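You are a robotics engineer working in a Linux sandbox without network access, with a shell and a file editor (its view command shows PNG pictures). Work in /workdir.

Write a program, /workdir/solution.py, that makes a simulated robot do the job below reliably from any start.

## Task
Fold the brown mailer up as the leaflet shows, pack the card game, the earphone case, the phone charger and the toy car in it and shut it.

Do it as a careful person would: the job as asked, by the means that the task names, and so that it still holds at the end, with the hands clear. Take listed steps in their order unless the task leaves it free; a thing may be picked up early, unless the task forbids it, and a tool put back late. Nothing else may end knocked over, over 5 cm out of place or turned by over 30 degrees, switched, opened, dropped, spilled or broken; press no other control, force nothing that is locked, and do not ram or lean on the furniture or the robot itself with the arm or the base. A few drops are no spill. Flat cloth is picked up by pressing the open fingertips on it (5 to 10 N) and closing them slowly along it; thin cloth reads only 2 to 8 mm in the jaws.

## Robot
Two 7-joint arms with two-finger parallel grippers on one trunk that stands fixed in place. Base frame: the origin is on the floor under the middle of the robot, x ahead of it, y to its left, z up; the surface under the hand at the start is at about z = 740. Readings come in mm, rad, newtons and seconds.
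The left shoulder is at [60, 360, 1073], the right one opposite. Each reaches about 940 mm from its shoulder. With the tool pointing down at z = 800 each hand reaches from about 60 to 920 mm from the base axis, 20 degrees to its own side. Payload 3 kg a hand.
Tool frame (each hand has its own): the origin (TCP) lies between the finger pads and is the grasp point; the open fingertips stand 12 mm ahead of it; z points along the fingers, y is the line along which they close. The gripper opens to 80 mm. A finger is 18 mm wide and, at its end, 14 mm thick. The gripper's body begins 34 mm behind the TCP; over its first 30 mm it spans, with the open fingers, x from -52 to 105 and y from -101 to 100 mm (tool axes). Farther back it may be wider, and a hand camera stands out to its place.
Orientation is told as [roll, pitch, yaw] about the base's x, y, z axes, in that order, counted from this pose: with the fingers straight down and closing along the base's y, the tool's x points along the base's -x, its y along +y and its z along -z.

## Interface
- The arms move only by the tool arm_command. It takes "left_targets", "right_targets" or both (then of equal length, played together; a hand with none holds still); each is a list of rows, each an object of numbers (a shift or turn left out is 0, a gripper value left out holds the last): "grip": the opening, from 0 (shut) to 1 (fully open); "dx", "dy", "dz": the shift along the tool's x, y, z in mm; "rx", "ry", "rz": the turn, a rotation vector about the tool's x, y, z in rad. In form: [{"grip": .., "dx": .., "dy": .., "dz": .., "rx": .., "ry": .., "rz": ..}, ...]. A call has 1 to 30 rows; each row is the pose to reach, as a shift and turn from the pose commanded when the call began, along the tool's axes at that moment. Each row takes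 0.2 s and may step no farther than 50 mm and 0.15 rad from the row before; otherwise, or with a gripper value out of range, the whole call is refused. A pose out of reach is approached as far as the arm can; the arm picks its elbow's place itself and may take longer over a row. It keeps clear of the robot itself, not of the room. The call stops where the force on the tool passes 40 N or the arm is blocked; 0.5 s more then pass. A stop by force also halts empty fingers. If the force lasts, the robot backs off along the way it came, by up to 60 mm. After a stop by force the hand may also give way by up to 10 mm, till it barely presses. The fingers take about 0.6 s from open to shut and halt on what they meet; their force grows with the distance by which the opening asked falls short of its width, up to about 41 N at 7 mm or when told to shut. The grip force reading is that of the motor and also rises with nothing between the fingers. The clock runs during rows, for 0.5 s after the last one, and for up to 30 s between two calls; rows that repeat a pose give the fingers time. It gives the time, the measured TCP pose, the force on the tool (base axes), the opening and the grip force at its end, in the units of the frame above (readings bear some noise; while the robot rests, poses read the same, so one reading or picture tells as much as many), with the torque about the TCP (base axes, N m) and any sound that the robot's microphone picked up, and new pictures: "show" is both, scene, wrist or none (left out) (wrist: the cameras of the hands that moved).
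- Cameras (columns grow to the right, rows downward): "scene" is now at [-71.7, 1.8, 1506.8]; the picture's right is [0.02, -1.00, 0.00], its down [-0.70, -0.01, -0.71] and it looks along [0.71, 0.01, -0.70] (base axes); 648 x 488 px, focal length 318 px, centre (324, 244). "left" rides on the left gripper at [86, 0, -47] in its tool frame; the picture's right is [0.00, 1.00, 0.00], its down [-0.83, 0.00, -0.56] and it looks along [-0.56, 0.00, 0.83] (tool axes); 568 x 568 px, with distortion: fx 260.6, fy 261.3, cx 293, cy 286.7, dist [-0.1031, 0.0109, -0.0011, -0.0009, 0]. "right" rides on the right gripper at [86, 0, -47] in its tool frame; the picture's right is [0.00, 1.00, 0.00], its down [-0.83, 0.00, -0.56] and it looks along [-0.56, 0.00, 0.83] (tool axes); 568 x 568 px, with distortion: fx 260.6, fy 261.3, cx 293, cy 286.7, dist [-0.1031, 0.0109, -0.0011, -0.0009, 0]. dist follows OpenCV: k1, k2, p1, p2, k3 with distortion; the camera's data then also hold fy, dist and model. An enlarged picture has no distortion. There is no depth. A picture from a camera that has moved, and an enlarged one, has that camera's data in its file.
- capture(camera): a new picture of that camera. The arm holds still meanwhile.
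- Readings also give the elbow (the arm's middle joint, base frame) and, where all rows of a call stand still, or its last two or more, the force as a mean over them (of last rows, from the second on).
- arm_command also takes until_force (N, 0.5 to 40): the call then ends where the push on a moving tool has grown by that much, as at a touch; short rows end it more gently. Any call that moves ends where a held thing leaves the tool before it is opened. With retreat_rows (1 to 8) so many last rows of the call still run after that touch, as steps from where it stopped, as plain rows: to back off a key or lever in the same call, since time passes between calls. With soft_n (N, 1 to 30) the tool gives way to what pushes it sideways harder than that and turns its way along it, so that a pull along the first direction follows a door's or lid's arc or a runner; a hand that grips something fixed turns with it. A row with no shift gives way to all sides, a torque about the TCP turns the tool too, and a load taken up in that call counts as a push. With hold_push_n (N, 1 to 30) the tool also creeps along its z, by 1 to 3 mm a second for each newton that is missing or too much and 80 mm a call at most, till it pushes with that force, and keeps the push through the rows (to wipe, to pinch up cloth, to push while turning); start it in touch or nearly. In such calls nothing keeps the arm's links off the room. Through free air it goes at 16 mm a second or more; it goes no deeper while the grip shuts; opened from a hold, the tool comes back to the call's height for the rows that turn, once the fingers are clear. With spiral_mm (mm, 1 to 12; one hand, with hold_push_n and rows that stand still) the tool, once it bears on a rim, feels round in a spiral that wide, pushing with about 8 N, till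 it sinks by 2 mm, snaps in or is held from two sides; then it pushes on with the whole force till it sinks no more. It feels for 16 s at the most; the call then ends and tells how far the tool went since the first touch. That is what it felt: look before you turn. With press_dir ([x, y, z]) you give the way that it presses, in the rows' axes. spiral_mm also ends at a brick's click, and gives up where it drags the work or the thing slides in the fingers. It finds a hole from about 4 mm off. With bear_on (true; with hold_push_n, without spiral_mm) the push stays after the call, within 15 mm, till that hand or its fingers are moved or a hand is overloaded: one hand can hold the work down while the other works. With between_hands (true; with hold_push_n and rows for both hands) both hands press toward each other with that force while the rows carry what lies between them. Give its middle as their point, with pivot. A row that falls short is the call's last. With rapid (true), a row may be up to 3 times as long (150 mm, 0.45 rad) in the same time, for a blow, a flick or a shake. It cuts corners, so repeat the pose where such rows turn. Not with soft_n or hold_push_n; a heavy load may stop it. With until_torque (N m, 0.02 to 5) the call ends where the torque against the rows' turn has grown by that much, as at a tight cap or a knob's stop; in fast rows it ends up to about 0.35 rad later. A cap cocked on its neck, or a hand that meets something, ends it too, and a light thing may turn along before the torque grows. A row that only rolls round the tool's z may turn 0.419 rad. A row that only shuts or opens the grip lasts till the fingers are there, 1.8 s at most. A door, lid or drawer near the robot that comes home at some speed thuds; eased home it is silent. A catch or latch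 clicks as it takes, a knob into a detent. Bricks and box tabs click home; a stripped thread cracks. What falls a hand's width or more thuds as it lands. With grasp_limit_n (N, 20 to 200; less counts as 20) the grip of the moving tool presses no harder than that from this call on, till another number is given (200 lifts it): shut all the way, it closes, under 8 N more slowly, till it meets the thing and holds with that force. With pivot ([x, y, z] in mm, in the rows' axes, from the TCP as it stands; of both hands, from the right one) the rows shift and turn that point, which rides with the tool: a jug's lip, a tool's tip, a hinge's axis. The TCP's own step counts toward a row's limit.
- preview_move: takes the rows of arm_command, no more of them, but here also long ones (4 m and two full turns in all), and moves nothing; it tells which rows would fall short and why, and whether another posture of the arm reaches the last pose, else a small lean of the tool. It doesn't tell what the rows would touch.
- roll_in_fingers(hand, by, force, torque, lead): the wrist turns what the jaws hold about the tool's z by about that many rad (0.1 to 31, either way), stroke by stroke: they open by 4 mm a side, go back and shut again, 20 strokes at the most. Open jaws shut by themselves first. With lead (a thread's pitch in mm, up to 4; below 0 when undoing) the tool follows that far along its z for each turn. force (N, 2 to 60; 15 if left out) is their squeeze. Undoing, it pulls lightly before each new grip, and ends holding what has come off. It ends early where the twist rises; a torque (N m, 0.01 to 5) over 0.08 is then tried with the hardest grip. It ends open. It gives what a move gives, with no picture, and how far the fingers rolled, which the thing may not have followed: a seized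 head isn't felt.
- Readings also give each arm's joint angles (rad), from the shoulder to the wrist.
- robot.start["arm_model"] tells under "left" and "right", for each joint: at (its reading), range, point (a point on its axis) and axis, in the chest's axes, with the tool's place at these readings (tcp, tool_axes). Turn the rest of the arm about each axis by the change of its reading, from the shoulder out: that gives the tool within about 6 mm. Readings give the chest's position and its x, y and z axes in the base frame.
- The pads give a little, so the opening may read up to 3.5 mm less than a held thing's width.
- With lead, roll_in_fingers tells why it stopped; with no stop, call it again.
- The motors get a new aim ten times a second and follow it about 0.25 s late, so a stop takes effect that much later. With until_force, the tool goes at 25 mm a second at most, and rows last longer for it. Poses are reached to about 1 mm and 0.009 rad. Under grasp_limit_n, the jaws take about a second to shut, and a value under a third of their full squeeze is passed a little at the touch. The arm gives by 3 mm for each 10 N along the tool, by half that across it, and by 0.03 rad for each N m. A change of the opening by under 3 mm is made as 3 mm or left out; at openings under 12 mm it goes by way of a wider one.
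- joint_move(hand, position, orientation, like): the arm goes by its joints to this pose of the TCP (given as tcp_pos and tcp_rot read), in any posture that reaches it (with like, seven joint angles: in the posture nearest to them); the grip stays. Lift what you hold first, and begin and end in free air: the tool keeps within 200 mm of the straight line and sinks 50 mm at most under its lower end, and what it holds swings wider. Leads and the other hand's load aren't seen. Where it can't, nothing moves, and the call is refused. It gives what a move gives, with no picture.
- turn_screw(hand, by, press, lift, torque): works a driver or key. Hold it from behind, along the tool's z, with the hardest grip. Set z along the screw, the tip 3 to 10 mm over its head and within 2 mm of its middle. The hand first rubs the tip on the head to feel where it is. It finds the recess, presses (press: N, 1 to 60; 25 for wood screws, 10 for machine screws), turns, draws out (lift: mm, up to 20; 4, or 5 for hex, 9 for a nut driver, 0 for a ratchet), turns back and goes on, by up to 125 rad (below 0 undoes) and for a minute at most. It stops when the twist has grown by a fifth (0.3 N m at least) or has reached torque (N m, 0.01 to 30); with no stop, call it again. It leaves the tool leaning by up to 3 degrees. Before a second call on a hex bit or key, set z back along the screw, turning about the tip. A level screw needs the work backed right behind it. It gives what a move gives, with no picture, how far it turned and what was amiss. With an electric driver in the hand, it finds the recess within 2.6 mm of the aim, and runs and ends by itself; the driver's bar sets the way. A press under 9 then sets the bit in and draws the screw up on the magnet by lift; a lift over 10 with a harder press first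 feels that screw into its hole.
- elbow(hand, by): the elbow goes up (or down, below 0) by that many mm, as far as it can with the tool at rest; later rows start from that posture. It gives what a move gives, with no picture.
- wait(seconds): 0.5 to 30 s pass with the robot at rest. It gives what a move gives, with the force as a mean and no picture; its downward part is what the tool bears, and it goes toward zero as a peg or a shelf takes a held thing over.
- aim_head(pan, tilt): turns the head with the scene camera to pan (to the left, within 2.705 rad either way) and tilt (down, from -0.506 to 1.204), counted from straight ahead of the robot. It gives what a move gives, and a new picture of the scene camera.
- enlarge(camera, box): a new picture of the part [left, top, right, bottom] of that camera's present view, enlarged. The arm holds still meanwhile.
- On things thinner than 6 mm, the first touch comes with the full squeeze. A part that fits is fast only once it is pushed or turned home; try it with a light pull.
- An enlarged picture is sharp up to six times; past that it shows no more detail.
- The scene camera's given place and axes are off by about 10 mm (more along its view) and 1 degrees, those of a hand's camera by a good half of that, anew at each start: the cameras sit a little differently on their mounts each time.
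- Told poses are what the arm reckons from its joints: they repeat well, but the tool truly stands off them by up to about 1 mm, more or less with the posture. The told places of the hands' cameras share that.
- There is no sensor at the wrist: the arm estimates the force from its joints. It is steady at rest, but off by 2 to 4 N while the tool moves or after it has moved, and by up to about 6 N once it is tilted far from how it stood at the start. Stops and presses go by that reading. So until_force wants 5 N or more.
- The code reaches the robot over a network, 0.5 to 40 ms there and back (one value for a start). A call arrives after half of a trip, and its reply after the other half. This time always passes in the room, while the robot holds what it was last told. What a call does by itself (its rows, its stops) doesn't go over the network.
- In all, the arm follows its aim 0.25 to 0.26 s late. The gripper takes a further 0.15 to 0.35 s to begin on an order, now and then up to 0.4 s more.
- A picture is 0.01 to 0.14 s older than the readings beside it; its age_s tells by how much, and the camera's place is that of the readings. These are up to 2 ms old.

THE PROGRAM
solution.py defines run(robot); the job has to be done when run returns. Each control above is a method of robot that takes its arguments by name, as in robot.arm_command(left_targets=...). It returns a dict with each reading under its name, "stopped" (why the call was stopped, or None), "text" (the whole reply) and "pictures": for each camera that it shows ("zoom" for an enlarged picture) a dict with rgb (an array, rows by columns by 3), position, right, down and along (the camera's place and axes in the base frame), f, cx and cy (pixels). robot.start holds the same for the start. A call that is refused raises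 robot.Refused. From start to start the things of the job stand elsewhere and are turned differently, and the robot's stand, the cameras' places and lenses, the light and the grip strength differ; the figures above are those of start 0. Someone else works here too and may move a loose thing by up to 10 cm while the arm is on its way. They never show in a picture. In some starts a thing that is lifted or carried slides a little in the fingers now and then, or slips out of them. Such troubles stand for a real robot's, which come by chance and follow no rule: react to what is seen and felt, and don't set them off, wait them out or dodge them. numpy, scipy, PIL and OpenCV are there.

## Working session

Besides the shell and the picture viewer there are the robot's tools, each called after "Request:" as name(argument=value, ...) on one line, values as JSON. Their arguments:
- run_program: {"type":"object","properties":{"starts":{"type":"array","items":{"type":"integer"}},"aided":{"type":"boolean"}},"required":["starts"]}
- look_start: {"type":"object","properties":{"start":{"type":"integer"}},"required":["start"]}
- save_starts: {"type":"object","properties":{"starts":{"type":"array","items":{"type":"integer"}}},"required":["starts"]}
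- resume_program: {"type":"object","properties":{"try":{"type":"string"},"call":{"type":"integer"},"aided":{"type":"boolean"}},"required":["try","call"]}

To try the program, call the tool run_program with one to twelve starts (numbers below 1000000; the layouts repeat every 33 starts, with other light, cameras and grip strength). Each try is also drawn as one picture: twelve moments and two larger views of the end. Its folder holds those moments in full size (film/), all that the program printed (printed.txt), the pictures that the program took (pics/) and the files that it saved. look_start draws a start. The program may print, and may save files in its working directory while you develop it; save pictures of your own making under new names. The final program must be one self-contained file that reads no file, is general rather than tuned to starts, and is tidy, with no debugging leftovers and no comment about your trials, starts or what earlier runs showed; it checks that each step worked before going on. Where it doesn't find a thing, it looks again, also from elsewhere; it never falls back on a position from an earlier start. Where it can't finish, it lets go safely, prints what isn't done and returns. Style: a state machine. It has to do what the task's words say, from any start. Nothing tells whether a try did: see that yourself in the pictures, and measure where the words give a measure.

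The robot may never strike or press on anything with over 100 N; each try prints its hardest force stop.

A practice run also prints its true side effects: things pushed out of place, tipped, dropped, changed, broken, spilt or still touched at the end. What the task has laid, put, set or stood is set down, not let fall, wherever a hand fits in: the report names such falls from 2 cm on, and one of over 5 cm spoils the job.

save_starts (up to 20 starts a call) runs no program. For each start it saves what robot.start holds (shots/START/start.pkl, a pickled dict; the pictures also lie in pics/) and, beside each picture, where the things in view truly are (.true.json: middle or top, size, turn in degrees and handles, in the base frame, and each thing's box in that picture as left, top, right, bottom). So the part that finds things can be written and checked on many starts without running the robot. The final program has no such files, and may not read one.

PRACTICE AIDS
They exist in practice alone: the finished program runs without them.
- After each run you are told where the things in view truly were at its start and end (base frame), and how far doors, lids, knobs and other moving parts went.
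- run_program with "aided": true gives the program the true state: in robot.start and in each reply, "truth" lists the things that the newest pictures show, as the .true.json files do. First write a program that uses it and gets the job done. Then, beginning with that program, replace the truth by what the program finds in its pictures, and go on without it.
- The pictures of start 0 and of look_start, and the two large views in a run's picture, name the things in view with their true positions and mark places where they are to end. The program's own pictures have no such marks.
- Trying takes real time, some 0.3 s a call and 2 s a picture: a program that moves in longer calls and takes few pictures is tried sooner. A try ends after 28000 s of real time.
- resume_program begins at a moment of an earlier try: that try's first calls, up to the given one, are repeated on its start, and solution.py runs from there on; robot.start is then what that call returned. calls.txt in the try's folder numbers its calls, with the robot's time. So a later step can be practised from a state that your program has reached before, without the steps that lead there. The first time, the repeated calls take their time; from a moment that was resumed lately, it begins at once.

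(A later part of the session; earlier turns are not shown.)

```bash
cd /workdir; ls; wc -l src/*; cat src/a_geometry.py src/b_vision.py
```

```text
__pycache__
c1.py
c2.py
cho.py
cho_v1.py
cho_v4.py
cho_v5.py
clr.py
clr2.py
ed.py
ev.py
exp
fithand.py
geo.py
ik.py
lay.pkl
lg.sh
lib.py
lib0.py
lk.py
m1.py
mk.py
mk.sh
mock
mock.py
mont.py
mv.py
n1.py
o1.txt
o2.txt
p2.py
p3.py
p4.py
pics
plan.py
rect.py
runs
sb.py
sh.sh
shots
slip.py
solution.py
sp.py
src
src_038
src_040
src_042
st1.pkl
st2.pkl
st3.pkl
st4.pkl
start0
sur.py
t0.py
t1.py
t2.py
t3.py
t4.py
t5.py
t6.py
t7.py
top.py
tr1.py
v1.py
v2.py
v3.py
v4.py
v5.py
v6.py
v7.py
vt.py
  151 src/a_geometry.py
  238 src/b_vision.py
  173 src/c_arms.py
  443 src/d_moves.py
   99 src/e_plan.py
  491 src/f_job.py
   88 src/z_dev.py
 1683 total
"""Folds a flat mailer, packs four things in it and shuts it.

Lengths are in mm and angles in degrees. Most poses are given in the mailer's frame: the origin
lies on the table under the middle of its base, x points to its right, y to its lid and z up.
"""
import re
from collections import Counter, namedtuple
from contextlib import suppress
from copy import copy

import cv2
import numpy as np
from scipy.spatial.transform import Rotation

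TABLE_Z = 740.0
LEFT, RIGHT = -1, 1
HAND = {LEFT: "left", RIGHT: "right"}
SHOULDER = {side: np.array([60, -360 * side, 1073 - TABLE_Z]) for side in HAND}


class StepFailed(Exception):
    """A step did not go as it should."""


class FellShort(StepFailed):
    """An arm could not take a pose."""


# ---------------------------------------------------------------- geometry

def vec(*values):
    return np.array(values, float)


def cos_sin(angle):
    return vec(np.cos(np.radians(angle)), np.sin(np.radians(angle)))


def turn(x=0.0, y=0.0, z=0.0):
    """The matrix of a rotation vector."""
    return cv2.Rodrigues(np.radians(vec(x, y, z)))[0]


def wrap(angle):
    return (angle + 180) % 360 - 180


def onto_table(points, places):
    """Base x and y of points in a thing's frame, for one place (x, y, yaw) or for many."""
    points, places = np.asarray(points, float), np.asarray(places, float)[..., None, :]
    c, s = cos_sin(places[..., 2])
    x, y = points[:, 0], points[:, 1]
    return np.stack([places[..., 0] + c * x - s * y, places[..., 1] + s * x + c * y], -1)


def into_frame(points, place):
    """The reverse of onto_table, for one place."""
    return (np.asarray(points, float)[..., :2] - place[:2]) @ turn(z=place[2])[:2, :2]


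def rectangle(x0, x1, y0, y1):
    return np.array([(x0, y0), (x1, y0), (x1, y1), (x0, y1)], float)


def along_outline(corners, spacing):
    """Points along a polygon's sides, and the side's direction at each."""
    points, directions = [], []
    for a, b in zip(corners, np.roll(corners, -1, 0)):
        length = np.linalg.norm(b - a)
        count = max(1, int(length / spacing))
        points.append(a + np.outer((np.arange(count) + 0.5) / count, b - a))
        directions.append(np.tile((b - a) / length, (count, 1)))
    return np.vstack(points), np.vstack(directions)


# ---------------------------------------------------------------- shapes

class Panel:
    """A convex slab that may hang on another by a hinge, as it lies when all is flat."""

    def __init__(self, outline, parent=None, hinge=(0, 0), axis=(0, 0), bottom=0.0, top=3.0):
        self.outline, self.parent = np.array(outline, float), parent
        self.hinge, self.axis = vec(*hinge, (bottom + top) / 2), vec(*axis, 0)
        points, directions = along_outline(self.outline, 7)
        self.corners = np.vstack([np.insert(self.outline, 2, z, 1) for z in (bottom, top)])
        self.points = np.vstack([np.insert(points, 2, z, 1) for z in (bottom, top)])
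        self.directions = np.tile(np.insert(directions, 2, 0, 1), (2, 1))


def mailer_panels():
    ear = np.array([(90, 61.5), (143, 61.5), (143, 97), (118, 111), (90, 113)])
    wing = np.array([(82, 117), (96, 121), (110, 131), (122, 146), (131, 165), (131, 201), (82, 218)])
    inner = np.array([(158.3, -54.3), (214.5, -51), (214.5, 51), (158.3, 54.3)])
    tuck = [(-77, 224.4), (77, 224.4), (77, 257), (71, 271), (57, 277), (-57, 277), (-71, 271), (-77, 257)]
    panels = {
        "base": Panel(rectangle(-93.3, 93.3, -56.5, 56.5)),
        "front": Panel(rectangle(-90, 90, -114.5, -56.5), "base", (0, -56.5), (-1, 0)),
        "back": Panel(rectangle(-90, 90, 56.5, 114.4), "base", (0, 56.5), (1, 0)),
        "lid": Panel(rectangle(-82, 82, 114.4, 224.4), "back", (0, 114.4), (1, 0)),
        "tuck": Panel(tuck, "lid", (0, 224.4), (1, 0)),
    }
    for side, name in HAND.items():
        for part, outline, parent, hinge in (
                ("front ear", ear * (1, -1), "front", 90), ("back ear", ear, "back", 90),
                ("wall", rectangle(93.3, 151.3, -57.5, 57.5), "base", 93.3),
                ("top", rectangle(151.3, 158.3, -54.5, 54.5), f"{name} wall", 151.3),
                ("inner wall", inner, f"{name} top", 158.3), ("wing", wing, "lid", 82)):
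            panels[f"{name} {part}"] = Panel(outline * (side, 1), parent, (side * hinge, 0), (0, -side))
    return panels


def block(length, width, height, floor=0.0, bevel=0.0):
    def slab(inset, rise, parent):
        x, y = length / 2 - inset, width / 2 - inset
        corners = np.float32(np.vstack([rectangle(-x, x, bevel - y, y - bevel), rectangle(bevel - x, x - bevel, -y, y)]))
        return Panel(cv2.convexHull(corners)[:, 0], parent, bottom=floor + rise, top=floor + height - rise)

    return {"base": slab(0, bevel, None), "core": slab(bevel, 0, "base")}


MAILER = mailer_panels()
TRAY_SIZE = vec(180, 225, 16)
TRAY = block(*TRAY_SIZE)
TRAY_FLOOR = 5.0


def panel_frames(shape, state):
    """Each panel's rotation and shift into the base frame. A state holds x, y, yaw and hinge angles."""
    frames = {}
    for name, panel in shape.items():
        if panel.parent is None:
            frames[name] = turn(z=state["yaw"]), vec(state["x"], state["y"], TABLE_Z)
        else:
            axes, shift = frames[panel.parent]
            fold = turn(*panel.axis * state.get(name, 0.0))
            frames[name] = axes @ fold, shift + axes @ (panel.hinge - fold @ panel.hinge)
    return frames


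def placed(shape, state, what):
    """The corners or outline points of all panels in the base frame, panel by panel."""
    return [getattr(shape[name], what) @ axes.T + shift for name, (axes, shift) in panel_frames(shape, state).items()]


def place_of(state):
    return vec(state["x"], state["y"], state["yaw"])


def put_at(state, place):
    return dict(state, x=place[0], y=place[1], yaw=place[2])


# ---------------------------------------------------------------- vision

class Camera:
    """What is learnt about a camera: how it sits off its told place (shift, then turn), and its colour gains."""

    def __init__(self, name):
        self.name, self.mount, self.gains = name, np.zeros(6), np.ones(3, np.float32)


class View:
    """One picture of a camera. Of a hand's picture only the part above the fingers is used."""

    def __init__(self, camera, picture):
        self.camera = camera
        self.position = np.array(picture["position"], float)
        self.axes = np.array([picture[name] for name in ("right", "down", "along")], float)
        self.focal = vec(picture["f"], picture.get("fy", picture["f"]))
        self.centre = vec(picture["cx"], picture["cy"])
        self.distortion = vec(0, 0, 0, 0, 0) if picture.get("dist") is None else vec(*picture["dist"])
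        self.rgb = cv2.GaussianBlur(np.asarray(picture["rgb"], np.float32), (0, 0), 0.7)
        if camera.name != "scene":
            self.rgb = self.rgb[:int(self.centre[1] + 0.26 * self.focal[1])]

    def balance(self, area):
        """Sets the camera's gains so that the table, the least warm colour in the area, is grey and 100 bright."""
        colours = self.from_above(area, 15).reshape(-1, 3)
        colours = colours[colours.min(1) > 20]
        if len(colours) > 30:
            colours = colours[np.abs(warmth(colours) - np.percentile(warmth(colours), 12)) < 0.1]
            tint = np.median(colours / colours.mean(1, keepdims=True), 0)
            self.camera.gains *= 100 / (tint * np.median(colours.mean(1)))

    def in_frame(self, place):
        """The same view for use with x and y in a thing's frame."""
        view = copy(self)
        view.position, view.axes = vec(*into_frame(self.position, place), self.position[2]), self.axes @ turn(z=place[2])
        return view

    def eye(self):
        return self.position + self.camera.mount[:3] @ self.axes

    def project(self, points):
        """Where points lie in the picture, in pixels from its centre and without distortion."""
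        local = (points - self.eye()) @ self.axes.T @ turn(*self.camera.mount[3:])
        return local[..., :2] / np.maximum(local[..., 2:], 10) * self.focal

    def colours(self, spots):
        """The colours at a table of such spots; black outside the picture."""
        k1, k2, p1, p2, k3 = self.distortion
        x, y = np.moveaxis(np.clip(spots / self.focal, -2, 2), -1, 0)
        r2 = x * x + y * y
        gain = 1 + r2 * (k1 + r2 * (k2 + r2 * k3))
        bent = np.stack([x * gain + 2 * p1 * x * y + p2 * (r2 + 2 * x * x),
                         y * gain + 2 * p2 * x * y + p1 * (r2 + 2 * y * y)], -1)
        pixels = (bent * self.focal + self.centre - 0.5).astype(np.float32)
        colours = cv2.remap(self.rgb, pixels.reshape(len(pixels), -1, 2), None, cv2.INTER_LINEAR)
        return colours.reshape(*spots.shape[:-1], 3) * self.camera.gains

    def from_above(self, area, cell, height=0.0):
        """The picture as a map of a level plane. The area is x0, x1, y0, y1; rows run along y."""
        x, y = np.meshgrid(np.arange(*area[:2], cell), np.arange(*area[2:], cell))
        return self.colours(self.project(np.stack([x, y, np.full(x.shape, TABLE_Z + height)], -1)))


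def warmth(colours):
    return (colours[..., 0] - colours[..., 2]) / (colours[..., 0] + colours[..., 2] + 8)


def is_brown(colours):
    red, green, blue = np.moveaxis(colours, -1, 0)
    return (warmth(colours) > 0.13) & (green > 0.55 * red) & (green < red)


def is_green(colours):
    red, green, blue = np.moveaxis(colours, -1, 0)
    return (green > 1.15 * red) & (green > 1.04 * blue)


def is_red(colours):
    red, green, blue = np.moveaxis(colours, -1, 0)
    return (red > 1.25 * green) & (green - blue < 0.3 * (red - blue)) & (red > 50)


def blackness(colours):
    return np.clip((105 - colours.max(-1)) / 45, 0, 1) * (np.abs(warmth(colours)) < 0.15) * colours.any(-1)


def whiteness(colours):
    return np.clip((colours.min(-1) - 75) / 55, 0, 1) * (np.abs(warmth(colours)) < 0.18)


def around(point, distance):
    return point[0] - distance, point[0] + distance, point[1] - distance, point[1] + distance


def search(shape, state, view, looks_like, area, yaws, cell, height=0.0):
    """The place in an area where the shape best covers what has its colour, and a score up to 1."""
    eye, middle = view.eye(), vec(np.mean(area[:2]), np.mean(area[2:]))

    def shadows(yaw):
        corners = placed(shape, put_at(state, (*middle, yaw)), "corners")
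        return [(eye + (c - eye) * (eye[2] - TABLE_Z - height) / (eye[2] - c[:, 2:]).clip(60))[:, :2] - middle for c in corners]

    outlines = {yaw: shadows(yaw) for yaw in yaws}
    half = int(max(np.abs(np.vstack(o)).max() for o in outlines.values()) / cell) + 7
    wide = np.add(area, half * cell * vec(-1, 1, -1, 1))
    match = looks_like(view.from_above(wide, cell, height)).astype(np.float32)
    best = -1.0, None
    for yaw, outline in outlines.items():
        inside = np.zeros((2 * half + 1,) * 2, np.uint8)
        for corners in outline:
            cv2.fillConvexPoly(inside, cv2.convexHull(np.int32((corners / cell + half) * 16)), 1, shift=4)
        ring = cv2.dilate(inside, np.ones((11, 11), np.uint8)) - inside
        scores = cv2.matchTemplate(match, np.float32(inside / inside.sum() - ring / ring.sum()), cv2.TM_CCORR)
        _, score, _, (column, row) = cv2.minMaxLoc(scores)
        if score > best[0]:
            best = score, vec(area[0] + column * cell, area[2] + row * cell, wrap(yaw))
    return best[1], best[0]


def spot(item, view, area, light=1.0):
    """The item as it lies in an area of a view, flat or on its side, in the light given or in a shadow; or None."""
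    def match(item, light, area, yaws, cell):
        shape = block(item.length, item.width, item.height, item.floor, item.bevel)
        return search(shape, {}, view, lambda colours: item.looks_like(colours / light), area, yaws, cell, item.floor + item.height)

    flat = item._replace(width=max(item.width, item.height), height=min(item.width, item.height))
    upright = flat._replace(width=flat.height, height=flat.width)
    best = 0.42, None
    for lying, lit, handicap in ((flat, light, 0), (flat, 0.68 * light, 0.1), (upright, light, 0.12), (upright, 0.68 * light, 0.2)):
        if best[0] < 0.55:
            place, score = match(lying, lit, area, range(0, 180, 10), 2.5)
            best = max(best, (score - handicap, (lying, lit, place)), key=lambda pair: pair[0])
    if best[1] is None:
        return None
    lying, lit, place = best[1]
    return lying._replace(place=match(lying, lit, around(place, 6), place[2] + np.arange(-12, 13, 2), 0.8)[0])


def silhouette(shape, state, view):
    """The shape's outline points that stand against the background: their numbers, spots and outward normals."""
    frames = panel_frames(shape, state)
    points = np.vstack(placed(shape, state, "points"))
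    directions = np.vstack([panel.directions @ frames[name][0].T for name, panel in shape.items()])
    spots = view.project(points)
    normals = (view.project(points + directions) - spots)[:, ::-1] * (1, -1)
    normals /= np.linalg.norm(normals, axis=1, keepdims=True) + 1e-9
    probes = spots + np.multiply.outer(vec(0.15, 2, 4, -0.15, -2, -4), normals)
    covered = np.zeros(probes.shape[:2], bool)
    for corners in placed(shape, state, "corners"):
        hull = cv2.convexHull(np.float32(view.project(corners)))[:, 0]
        inward = (np.roll(hull, -1, 0) - hull)[:, ::-1] * (-1, 1)
        covered |= (probes @ inward.T >= (hull * inward).sum(1)).all(-1)
    ahead, behind = ~covered[:3].any(0), ~covered[3:].any(0)
    normals[behind] *= -1
    numbers = np.flatnonzero((ahead != behind) & (view.colours(spots).sum(1) > 0))
    return numbers, spots[numbers], normals[numbers]


def find_edges(view, spots, normals, reach):
    """How far out along each normal brown gives way to grey, and whether it does so within reach."""
    steps = np.arange(-reach - 3, reach + 3.1, 0.5)
    colours = view.colours(spots[:, None] + steps[:, None] * normals[:, None])
    warm, rows = warmth(colours), np.arange(len(spots))
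    inside, outside = warm[:, :-8], warm[:, 8:]
    drop = (inside - outside) * ((inside > 0.11) & (outside < 0.6 * inside) & (colours[:, 8:].min(-1) > 22))
    best = np.argmax(drop * (1 - 0.5 * (steps[4:-4] / reach) ** 2).clip(0), 1)
    window = best[:, None] + np.arange(9)
    profile = (colours[..., 0] - colours[..., 2])[rows[:, None], window]
    slope = np.clip(-np.diff(profile), 0, None) ** 2 + 1e-9
    offsets = (slope * (steps[window[:, 1:]] - 0.25)).sum(1) / slope.sum(1)
    return offsets, drop[rows, best] > 0.07


Fit = namedtuple("Fit", "state share spread")


def fit(shape, state, views, doubt, reaches=(14, 8, 5, 3), calibrate=()):
    """Moves a brown shape until its outline lies on the edges in the views.

    Doubt tells by how much each free entry of the state may be off. The mounts of the cameras under
    calibrate are fitted too. The result has the share of the outline that was found in place, and
    how uncertain each free entry remains.
    """
    names = list(doubt)
    first = np.r_[[state.get(name, 0.0) for name in names], np.zeros(6 * len(calibrate))]
    values = np.concatenate([first[:len(names)], *(camera.mount for camera in calibrate)])
    scale = np.r_[list(doubt.values()), np.tile(vec(8, 8, 12, 1, 1, 1), len(calibrate))]

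    def apply(values):
        for camera, mount in zip(calibrate, values[len(names):].reshape(-1, 6)):
            camera.mount = mount
        return dict(state, **dict(zip(names, values)))

    def misses(values):
        points = np.vstack(placed(shape, apply(values), "points"))
        return np.concatenate([((view.project(points[numbers]) - edges) * normals).sum(1)
                               for view, numbers, edges, normals in matches])

    for reach in reaches:
        matches, expected = [], 0
        for view in views:
            numbers, spots, normals = silhouette(shape, apply(values), view)
            if len(numbers):
                offsets, found = find_edges(view, spots, normals, reach)
                matches.append((view, numbers[found], (spots + offsets[:, None] * normals)[found], normals[found]))
                expected += len(numbers)
        if not matches:
            return Fit(state, 0.0, doubt)
        miss = misses(values)
        slopes = np.array([(misses(values + 0.05 * step) - miss) / 0.05 for step in np.eye(len(values))]).T
        change = np.zeros(len(values))
        for width in reach * vec(0.8, 0.5, 0.35, 0.25, 0.25):
            weighted = slopes.T / (1 + ((miss + slopes @ change) / width) ** 2) ** 2 / (6 + reach)
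            certainty = weighted @ slopes + np.diag(scale ** -2.0)
            change = -np.linalg.solve(certainty, weighted @ miss + (values - first) / scale ** 2)
        values = values + change
    share = np.sum(np.abs(misses(values)) < 1.5) / expected
    return Fit(apply(values), share, dict(zip(names, np.sqrt(np.diag(np.linalg.inv(certainty))))))


def find_table_edge(view, beyond):
    """The table's near edge as x at y = 0 and its slope, looked for nearer than the x given."""
    area, cell = (250, beyond, -250, 550), 2
    colours = view.from_above(area, cell)
    table = (np.abs(warmth(colours)) < 0.1) & (colours.mean(-1) > 40)
    lightness = np.log(colours + 8)
    step = np.abs(lightness[:, 4:] - lightness[:, :-4]).sum(-1).clip(0, 1.2)
    grey_beyond = cv2.blur(table.astype(np.float32), (21, 1), anchor=(0, 0))
    strength = step * grey_beyond[:, 4:] * np.roll(colours.any(-1), 3, 1)[:, :-4]
    ys, best = np.arange(area[2], area[3], cell), (0.0, None)
    for slope in np.arange(-0.12, 0.12, 0.003):
        shear = np.array([[1, slope, slope * ys[0] / cell], [0, 1, 0]])
        line = cv2.warpAffine(strength, shear, strength.shape[::-1], flags=cv2.INTER_LINEAR | cv2.WARP_INVERSE_MAP).mean(0)
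        best = max(best, (line.max(), (area[0] + (line.argmax() + 2) * cell, slope)), key=lambda pair: pair[0])
    return best[1] if best[0] > 0.15 else None
```

```bash
cd /workdir; cat src/c_arms.py; cat ed.py mk.py
```

```text
# ---------------------------------------------------------------- poses

Pose = namedtuple("Pose", "position axes gap")
POINTING_DOWN = np.diag([-1.0, 1.0, -1.0])
TIP, CAMERA_EDGE, FAR_EDGE = (0, 0, 12), (9, 0, 12), (-9, 0, 12)


def tool(yaw=0.0, lean_x=0.0, lean_y=0.0):
    """Tool axes. At yaw 0 the camera is toward -x and the jaws close along y; the hand leans toward +x and +y."""
    return turn(-lean_y, lean_x) @ turn(z=yaw) @ POINTING_DOWN


def pose(at, axes, gap=None, point=TIP):
    """The pose that brings a point of the tool to a place."""
    return Pose(vec(*at) - axes @ vec(*point), axes, gap)


def sided(side, at, yaw, out=0.0, back=0.0, gap=None, point=TIP):
    """A pose as given for the right side, mirrored for the left."""
    axes = tool(90 + side * (yaw - 90), side * out, back)
    return pose(vec(*at) * (side, 1, 1), axes, gap, vec(*point) * (1, side, 1))


def shifted(p, x=0.0, y=0.0, z=0.0):
    return p._replace(position=p.position + (x, y, z))


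def drawn_back(p, distance):
    return shifted(p, *-distance * p.axes[:, 2])


def swung(p, centre, x=0.0, y=0.0, z=0.0):
    rotation = turn(x, y, z)
    return Pose(rotation @ (p.position - centre) + centre, rotation @ p.axes, p.gap)


def opened(p, gap):
    return p._replace(gap=gap)


def from_frame(p, place):
    """A pose in a thing's frame as one in the base frame."""
    return shifted(swung(p, np.zeros(3), z=place[2]), place[0], place[1], TABLE_Z)


def to_frame(p, place):
    return swung(shifted(p, -place[0], -place[1], -TABLE_Z), np.zeros(3), z=-place[2])


def rotation_between(a, b):
    return Rotation.from_matrix(a.axes.T @ b.axes).as_rotvec()


# ---------------------------------------------------------------- the arms

class Arms:
    """Moves the hands along poses that are given in the frame at self.place."""

    ROW_TURN, CALL_ROWS, CALL_TURN = 0.13, 30, 2.9

    def __init__(self, robot):
        self.robot, self.reading = robot, robot.start
        self.place = vec(0, 0, 0)
        self.aim = {side: self.measured(side) for side in HAND}
        self.clicks = 0

    def measured(self, side):
        axes = Rotation.from_euler("xyz", self.reading[f"{HAND[side]}_tcp_rot"]).as_matrix() @ POINTING_DOWN
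        return Pose(vec(*self.reading[f"{HAND[side]}_tcp_pos"]), axes, None)

    def here(self, side, gap=None):
        return opened(to_frame(self.aim[side], self.place), gap)

    def follow(self, poses, route, step):
        """Takes the frame along a route of places, with hands that ride in it, as far as they get."""
        ways = {side: [to_frame(from_frame(p, place), self.place) for place in route] for side, p in poses.items()}
        self.place = route[-max(self.move(ways, step, may_stop=True), 1)]

    def gap(self, side):
        return self.reading[f"{HAND[side]}_finger_gap"]

    def holds(self, side):
        return self.reading[f"{HAND[side]}_grasp_force"] > 12

    def wait(self, seconds):
        self.reading = self.robot.wait(seconds=seconds)

    def is_twisted(self, side):
        _, shoulder, upper_arm, _, forearm, *_ = self.reading[f"{HAND[side]}_joint angles"]
        return shoulder < -0.3 or not -0.35 < upper_arm < 1.3 or abs(forearm) > 1

    def untwist(self, side, target):
        """Goes to a pose in the base frame by the joints, so that the elbow is up and the wrist is not flipped."""
        x, y = target.position[:2] - SHOULDER[side][:2]
        bearing = float(side * np.arctan2(y, x))
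        self.reading = self.robot.joint_move(
            hand=HAND[side], position=target.position.tolist(), like=[bearing - 0.3, 0.3, 0.3, 2.1, 0, 1, bearing - 1.6],
            orientation=Rotation.from_matrix(target.axes @ POINTING_DOWN).as_euler("xyz").tolist())
        self.aim[side] = self.measured(side)

    def move(self, ways, step=40.0, may_stop=False, **options):
        """Plays a list of poses for each hand named, in rows of at most `step` mm (one number, or one for each pose).

        Where a stop is allowed for, by may_stop or until_force, it returns how many poses were not reached.
        After another stop by force it takes up both hands' ways again, more slowly.
        """
        length = max(map(len, ways.values()))
        ways = {side: [from_frame(p, self.place) for p in way + way[-1:] * (length - len(way))]
                for side, way in ways.items()}
        steps, before, jolts = np.resize(step, length), dict(self.aim), 0
        while len(steps):
            rows, reached = self.rows(ways, steps)
            stopped, done = self.send(rows, options)
            ways = {side: way[reached[done]:] for side, way in ways.items()}
            steps = steps[reached[done]:]
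            if stopped and (may_stop or "until_force" in options):
                return max(len(steps), 1)
            if stopped == "fell short":
                raise FellShort("a hand did not reach its pose")
            if stopped and "left the tool" not in stopped:
                jolts += 1
                if jolts > 2:
                    raise StepFailed(f"a hand keeps being {stopped}")
                ways = {side: ways.get(side, [before[side]] * len(steps)) for side in HAND}
                steps = np.minimum(steps / 2, 8)
        return 0

    def rows(self, ways, steps):
        """The rows of the next call, and how many poses of the ways are reached after each number of rows."""
        rows, reached, last = [], [0], dict(self.aim)
        for number, step in enumerate(steps):
            legs = {side: (way[number].position - last[side].position, rotation_between(last[side], way[number]))
                    for side, way in ways.items()}
            count = int(np.ceil(max(max(np.linalg.norm(shift) / step, np.linalg.norm(spin) / self.ROW_TURN, 1)
                                    for shift, spin in legs.values()) - 1e-6))
            for part in np.arange(1, count + 1) / count:
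                row = {side: Pose(last[side].position + part * shift, last[side].axes @ turn(*np.degrees(part * spin)),
                                  ways[side][number].gap) for side, (shift, spin) in legs.items()}
                if len(rows) == self.CALL_ROWS or any(
                        np.linalg.norm(rotation_between(self.aim[side], row[side])) > self.CALL_TURN for side in row):
                    return rows, reached
                rows.append(row)
                reached.append(number + (part == 1))
            last = rows[-1]
        return rows, reached

    def send(self, rows, options):
        """One call. Returns why it stopped, if it did, and how many of its rows are done."""
        targets = {}
        for side in rows[0]:
            begin, listed = self.aim[side], []
            for row in rows:
                numbers = np.r_[begin.axes.T @ (row[side].position - begin.position), rotation_between(begin, row[side])]
                listed.append(dict(zip(("dx", "dy", "dz", "rx", "ry", "rz"), map(float, numbers))))
                if row[side].gap is not None:
                    listed[-1]["grip"] = float(np.clip(row[side].gap / 80, 0, 1))
            targets[f"{HAND[side]}_targets"] = listed
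        self.reading = self.robot.arm_command(**targets, **options)
        lines = self.reading["text"].splitlines()
        self.clicks += sum(line.count("click") for line in lines if line.startswith("heard"))
        stopped = self.reading["stopped"] and next((line for line in lines if line.startswith("stopped")), "stopped")
        overloaded = "passed its limit" in (stopped or "")
        for side in HAND:
            wanted, found = rows[-1].get(side, self.aim[side]), self.measured(side)
            miss = max(np.linalg.norm(found.position - wanted.position), 150 * np.linalg.norm(rotation_between(found, wanted)))
            unloaded = np.linalg.norm(self.reading[f"{HAND[side]}_wrist_force"]) < 5
            astray = miss > (3 if unloaded else 22)
            self.aim[side] = found if astray or overloaded or (stopped and side in rows[-1]) else wanted
            stopped = stopped or ("fell short" if astray and miss > 15 else None)
        at_row = re.search(r"stopped in row (\d+)", stopped or "")
        return stopped, int(at_row.group(1)) - 1 if at_row else len(rows)

def ed(p,*pairs):
    p='/workdir/src/'+p; s=open(p).read()
    for a,b in zip(pairs[::2],pairs[1::2]):
        assert s.count(a)==1,(s.count(a),a); s=s.replace(a,b)
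    open(p,'w').write(s)
def between(p,a,b,new):
    p='/workdir/src/'+p; s=open(p).read(); assert s.count(a)==1,(s.count(a),a); i=s.index(a); j=s.index(b,i+1) if b else len(s); open(p,'w').write(s[:i]+new+s[j:])
"""mk.py final | mk.py [stop=state] [override=0] [resume=RUN:CALL] -> solution.py"""
import sys,glob,time
src=''.join(open(f).read() for f in sorted(glob.glob('/workdir/src/[a-f]_*.py')))
if sys.argv[1:]!=['final']:
    src+=open('/workdir/src/z_dev.py').read()
    for a in sys.argv[1:]:
        k,v=a.split('=')
        if k=='resume':
            from mv import moves
            R={}
            for one in v.split(','):
                run,call=one.split(':'); l=[l.split() for l in open(f'/workdir/runs/{run}/states.txt') if l.split()[0]==call][-1]
                m=[m for m in moves(run) if m['n']<=int(call)][-1]; R[tuple(m['left']['p'].tolist()+m['right']['p'].tolist())]=(int(call),l[2])
            src+=f'DEV["resume"]={R!r}\n'
        else: src+=f'DEV["{k}"]={int(v) if v.isdigit() else repr(v)}\n'
open('/workdir/solution.py','w').write(src); compile(src,'s','exec'); print(len(src.splitlines()),'lines',time.ctime())
```

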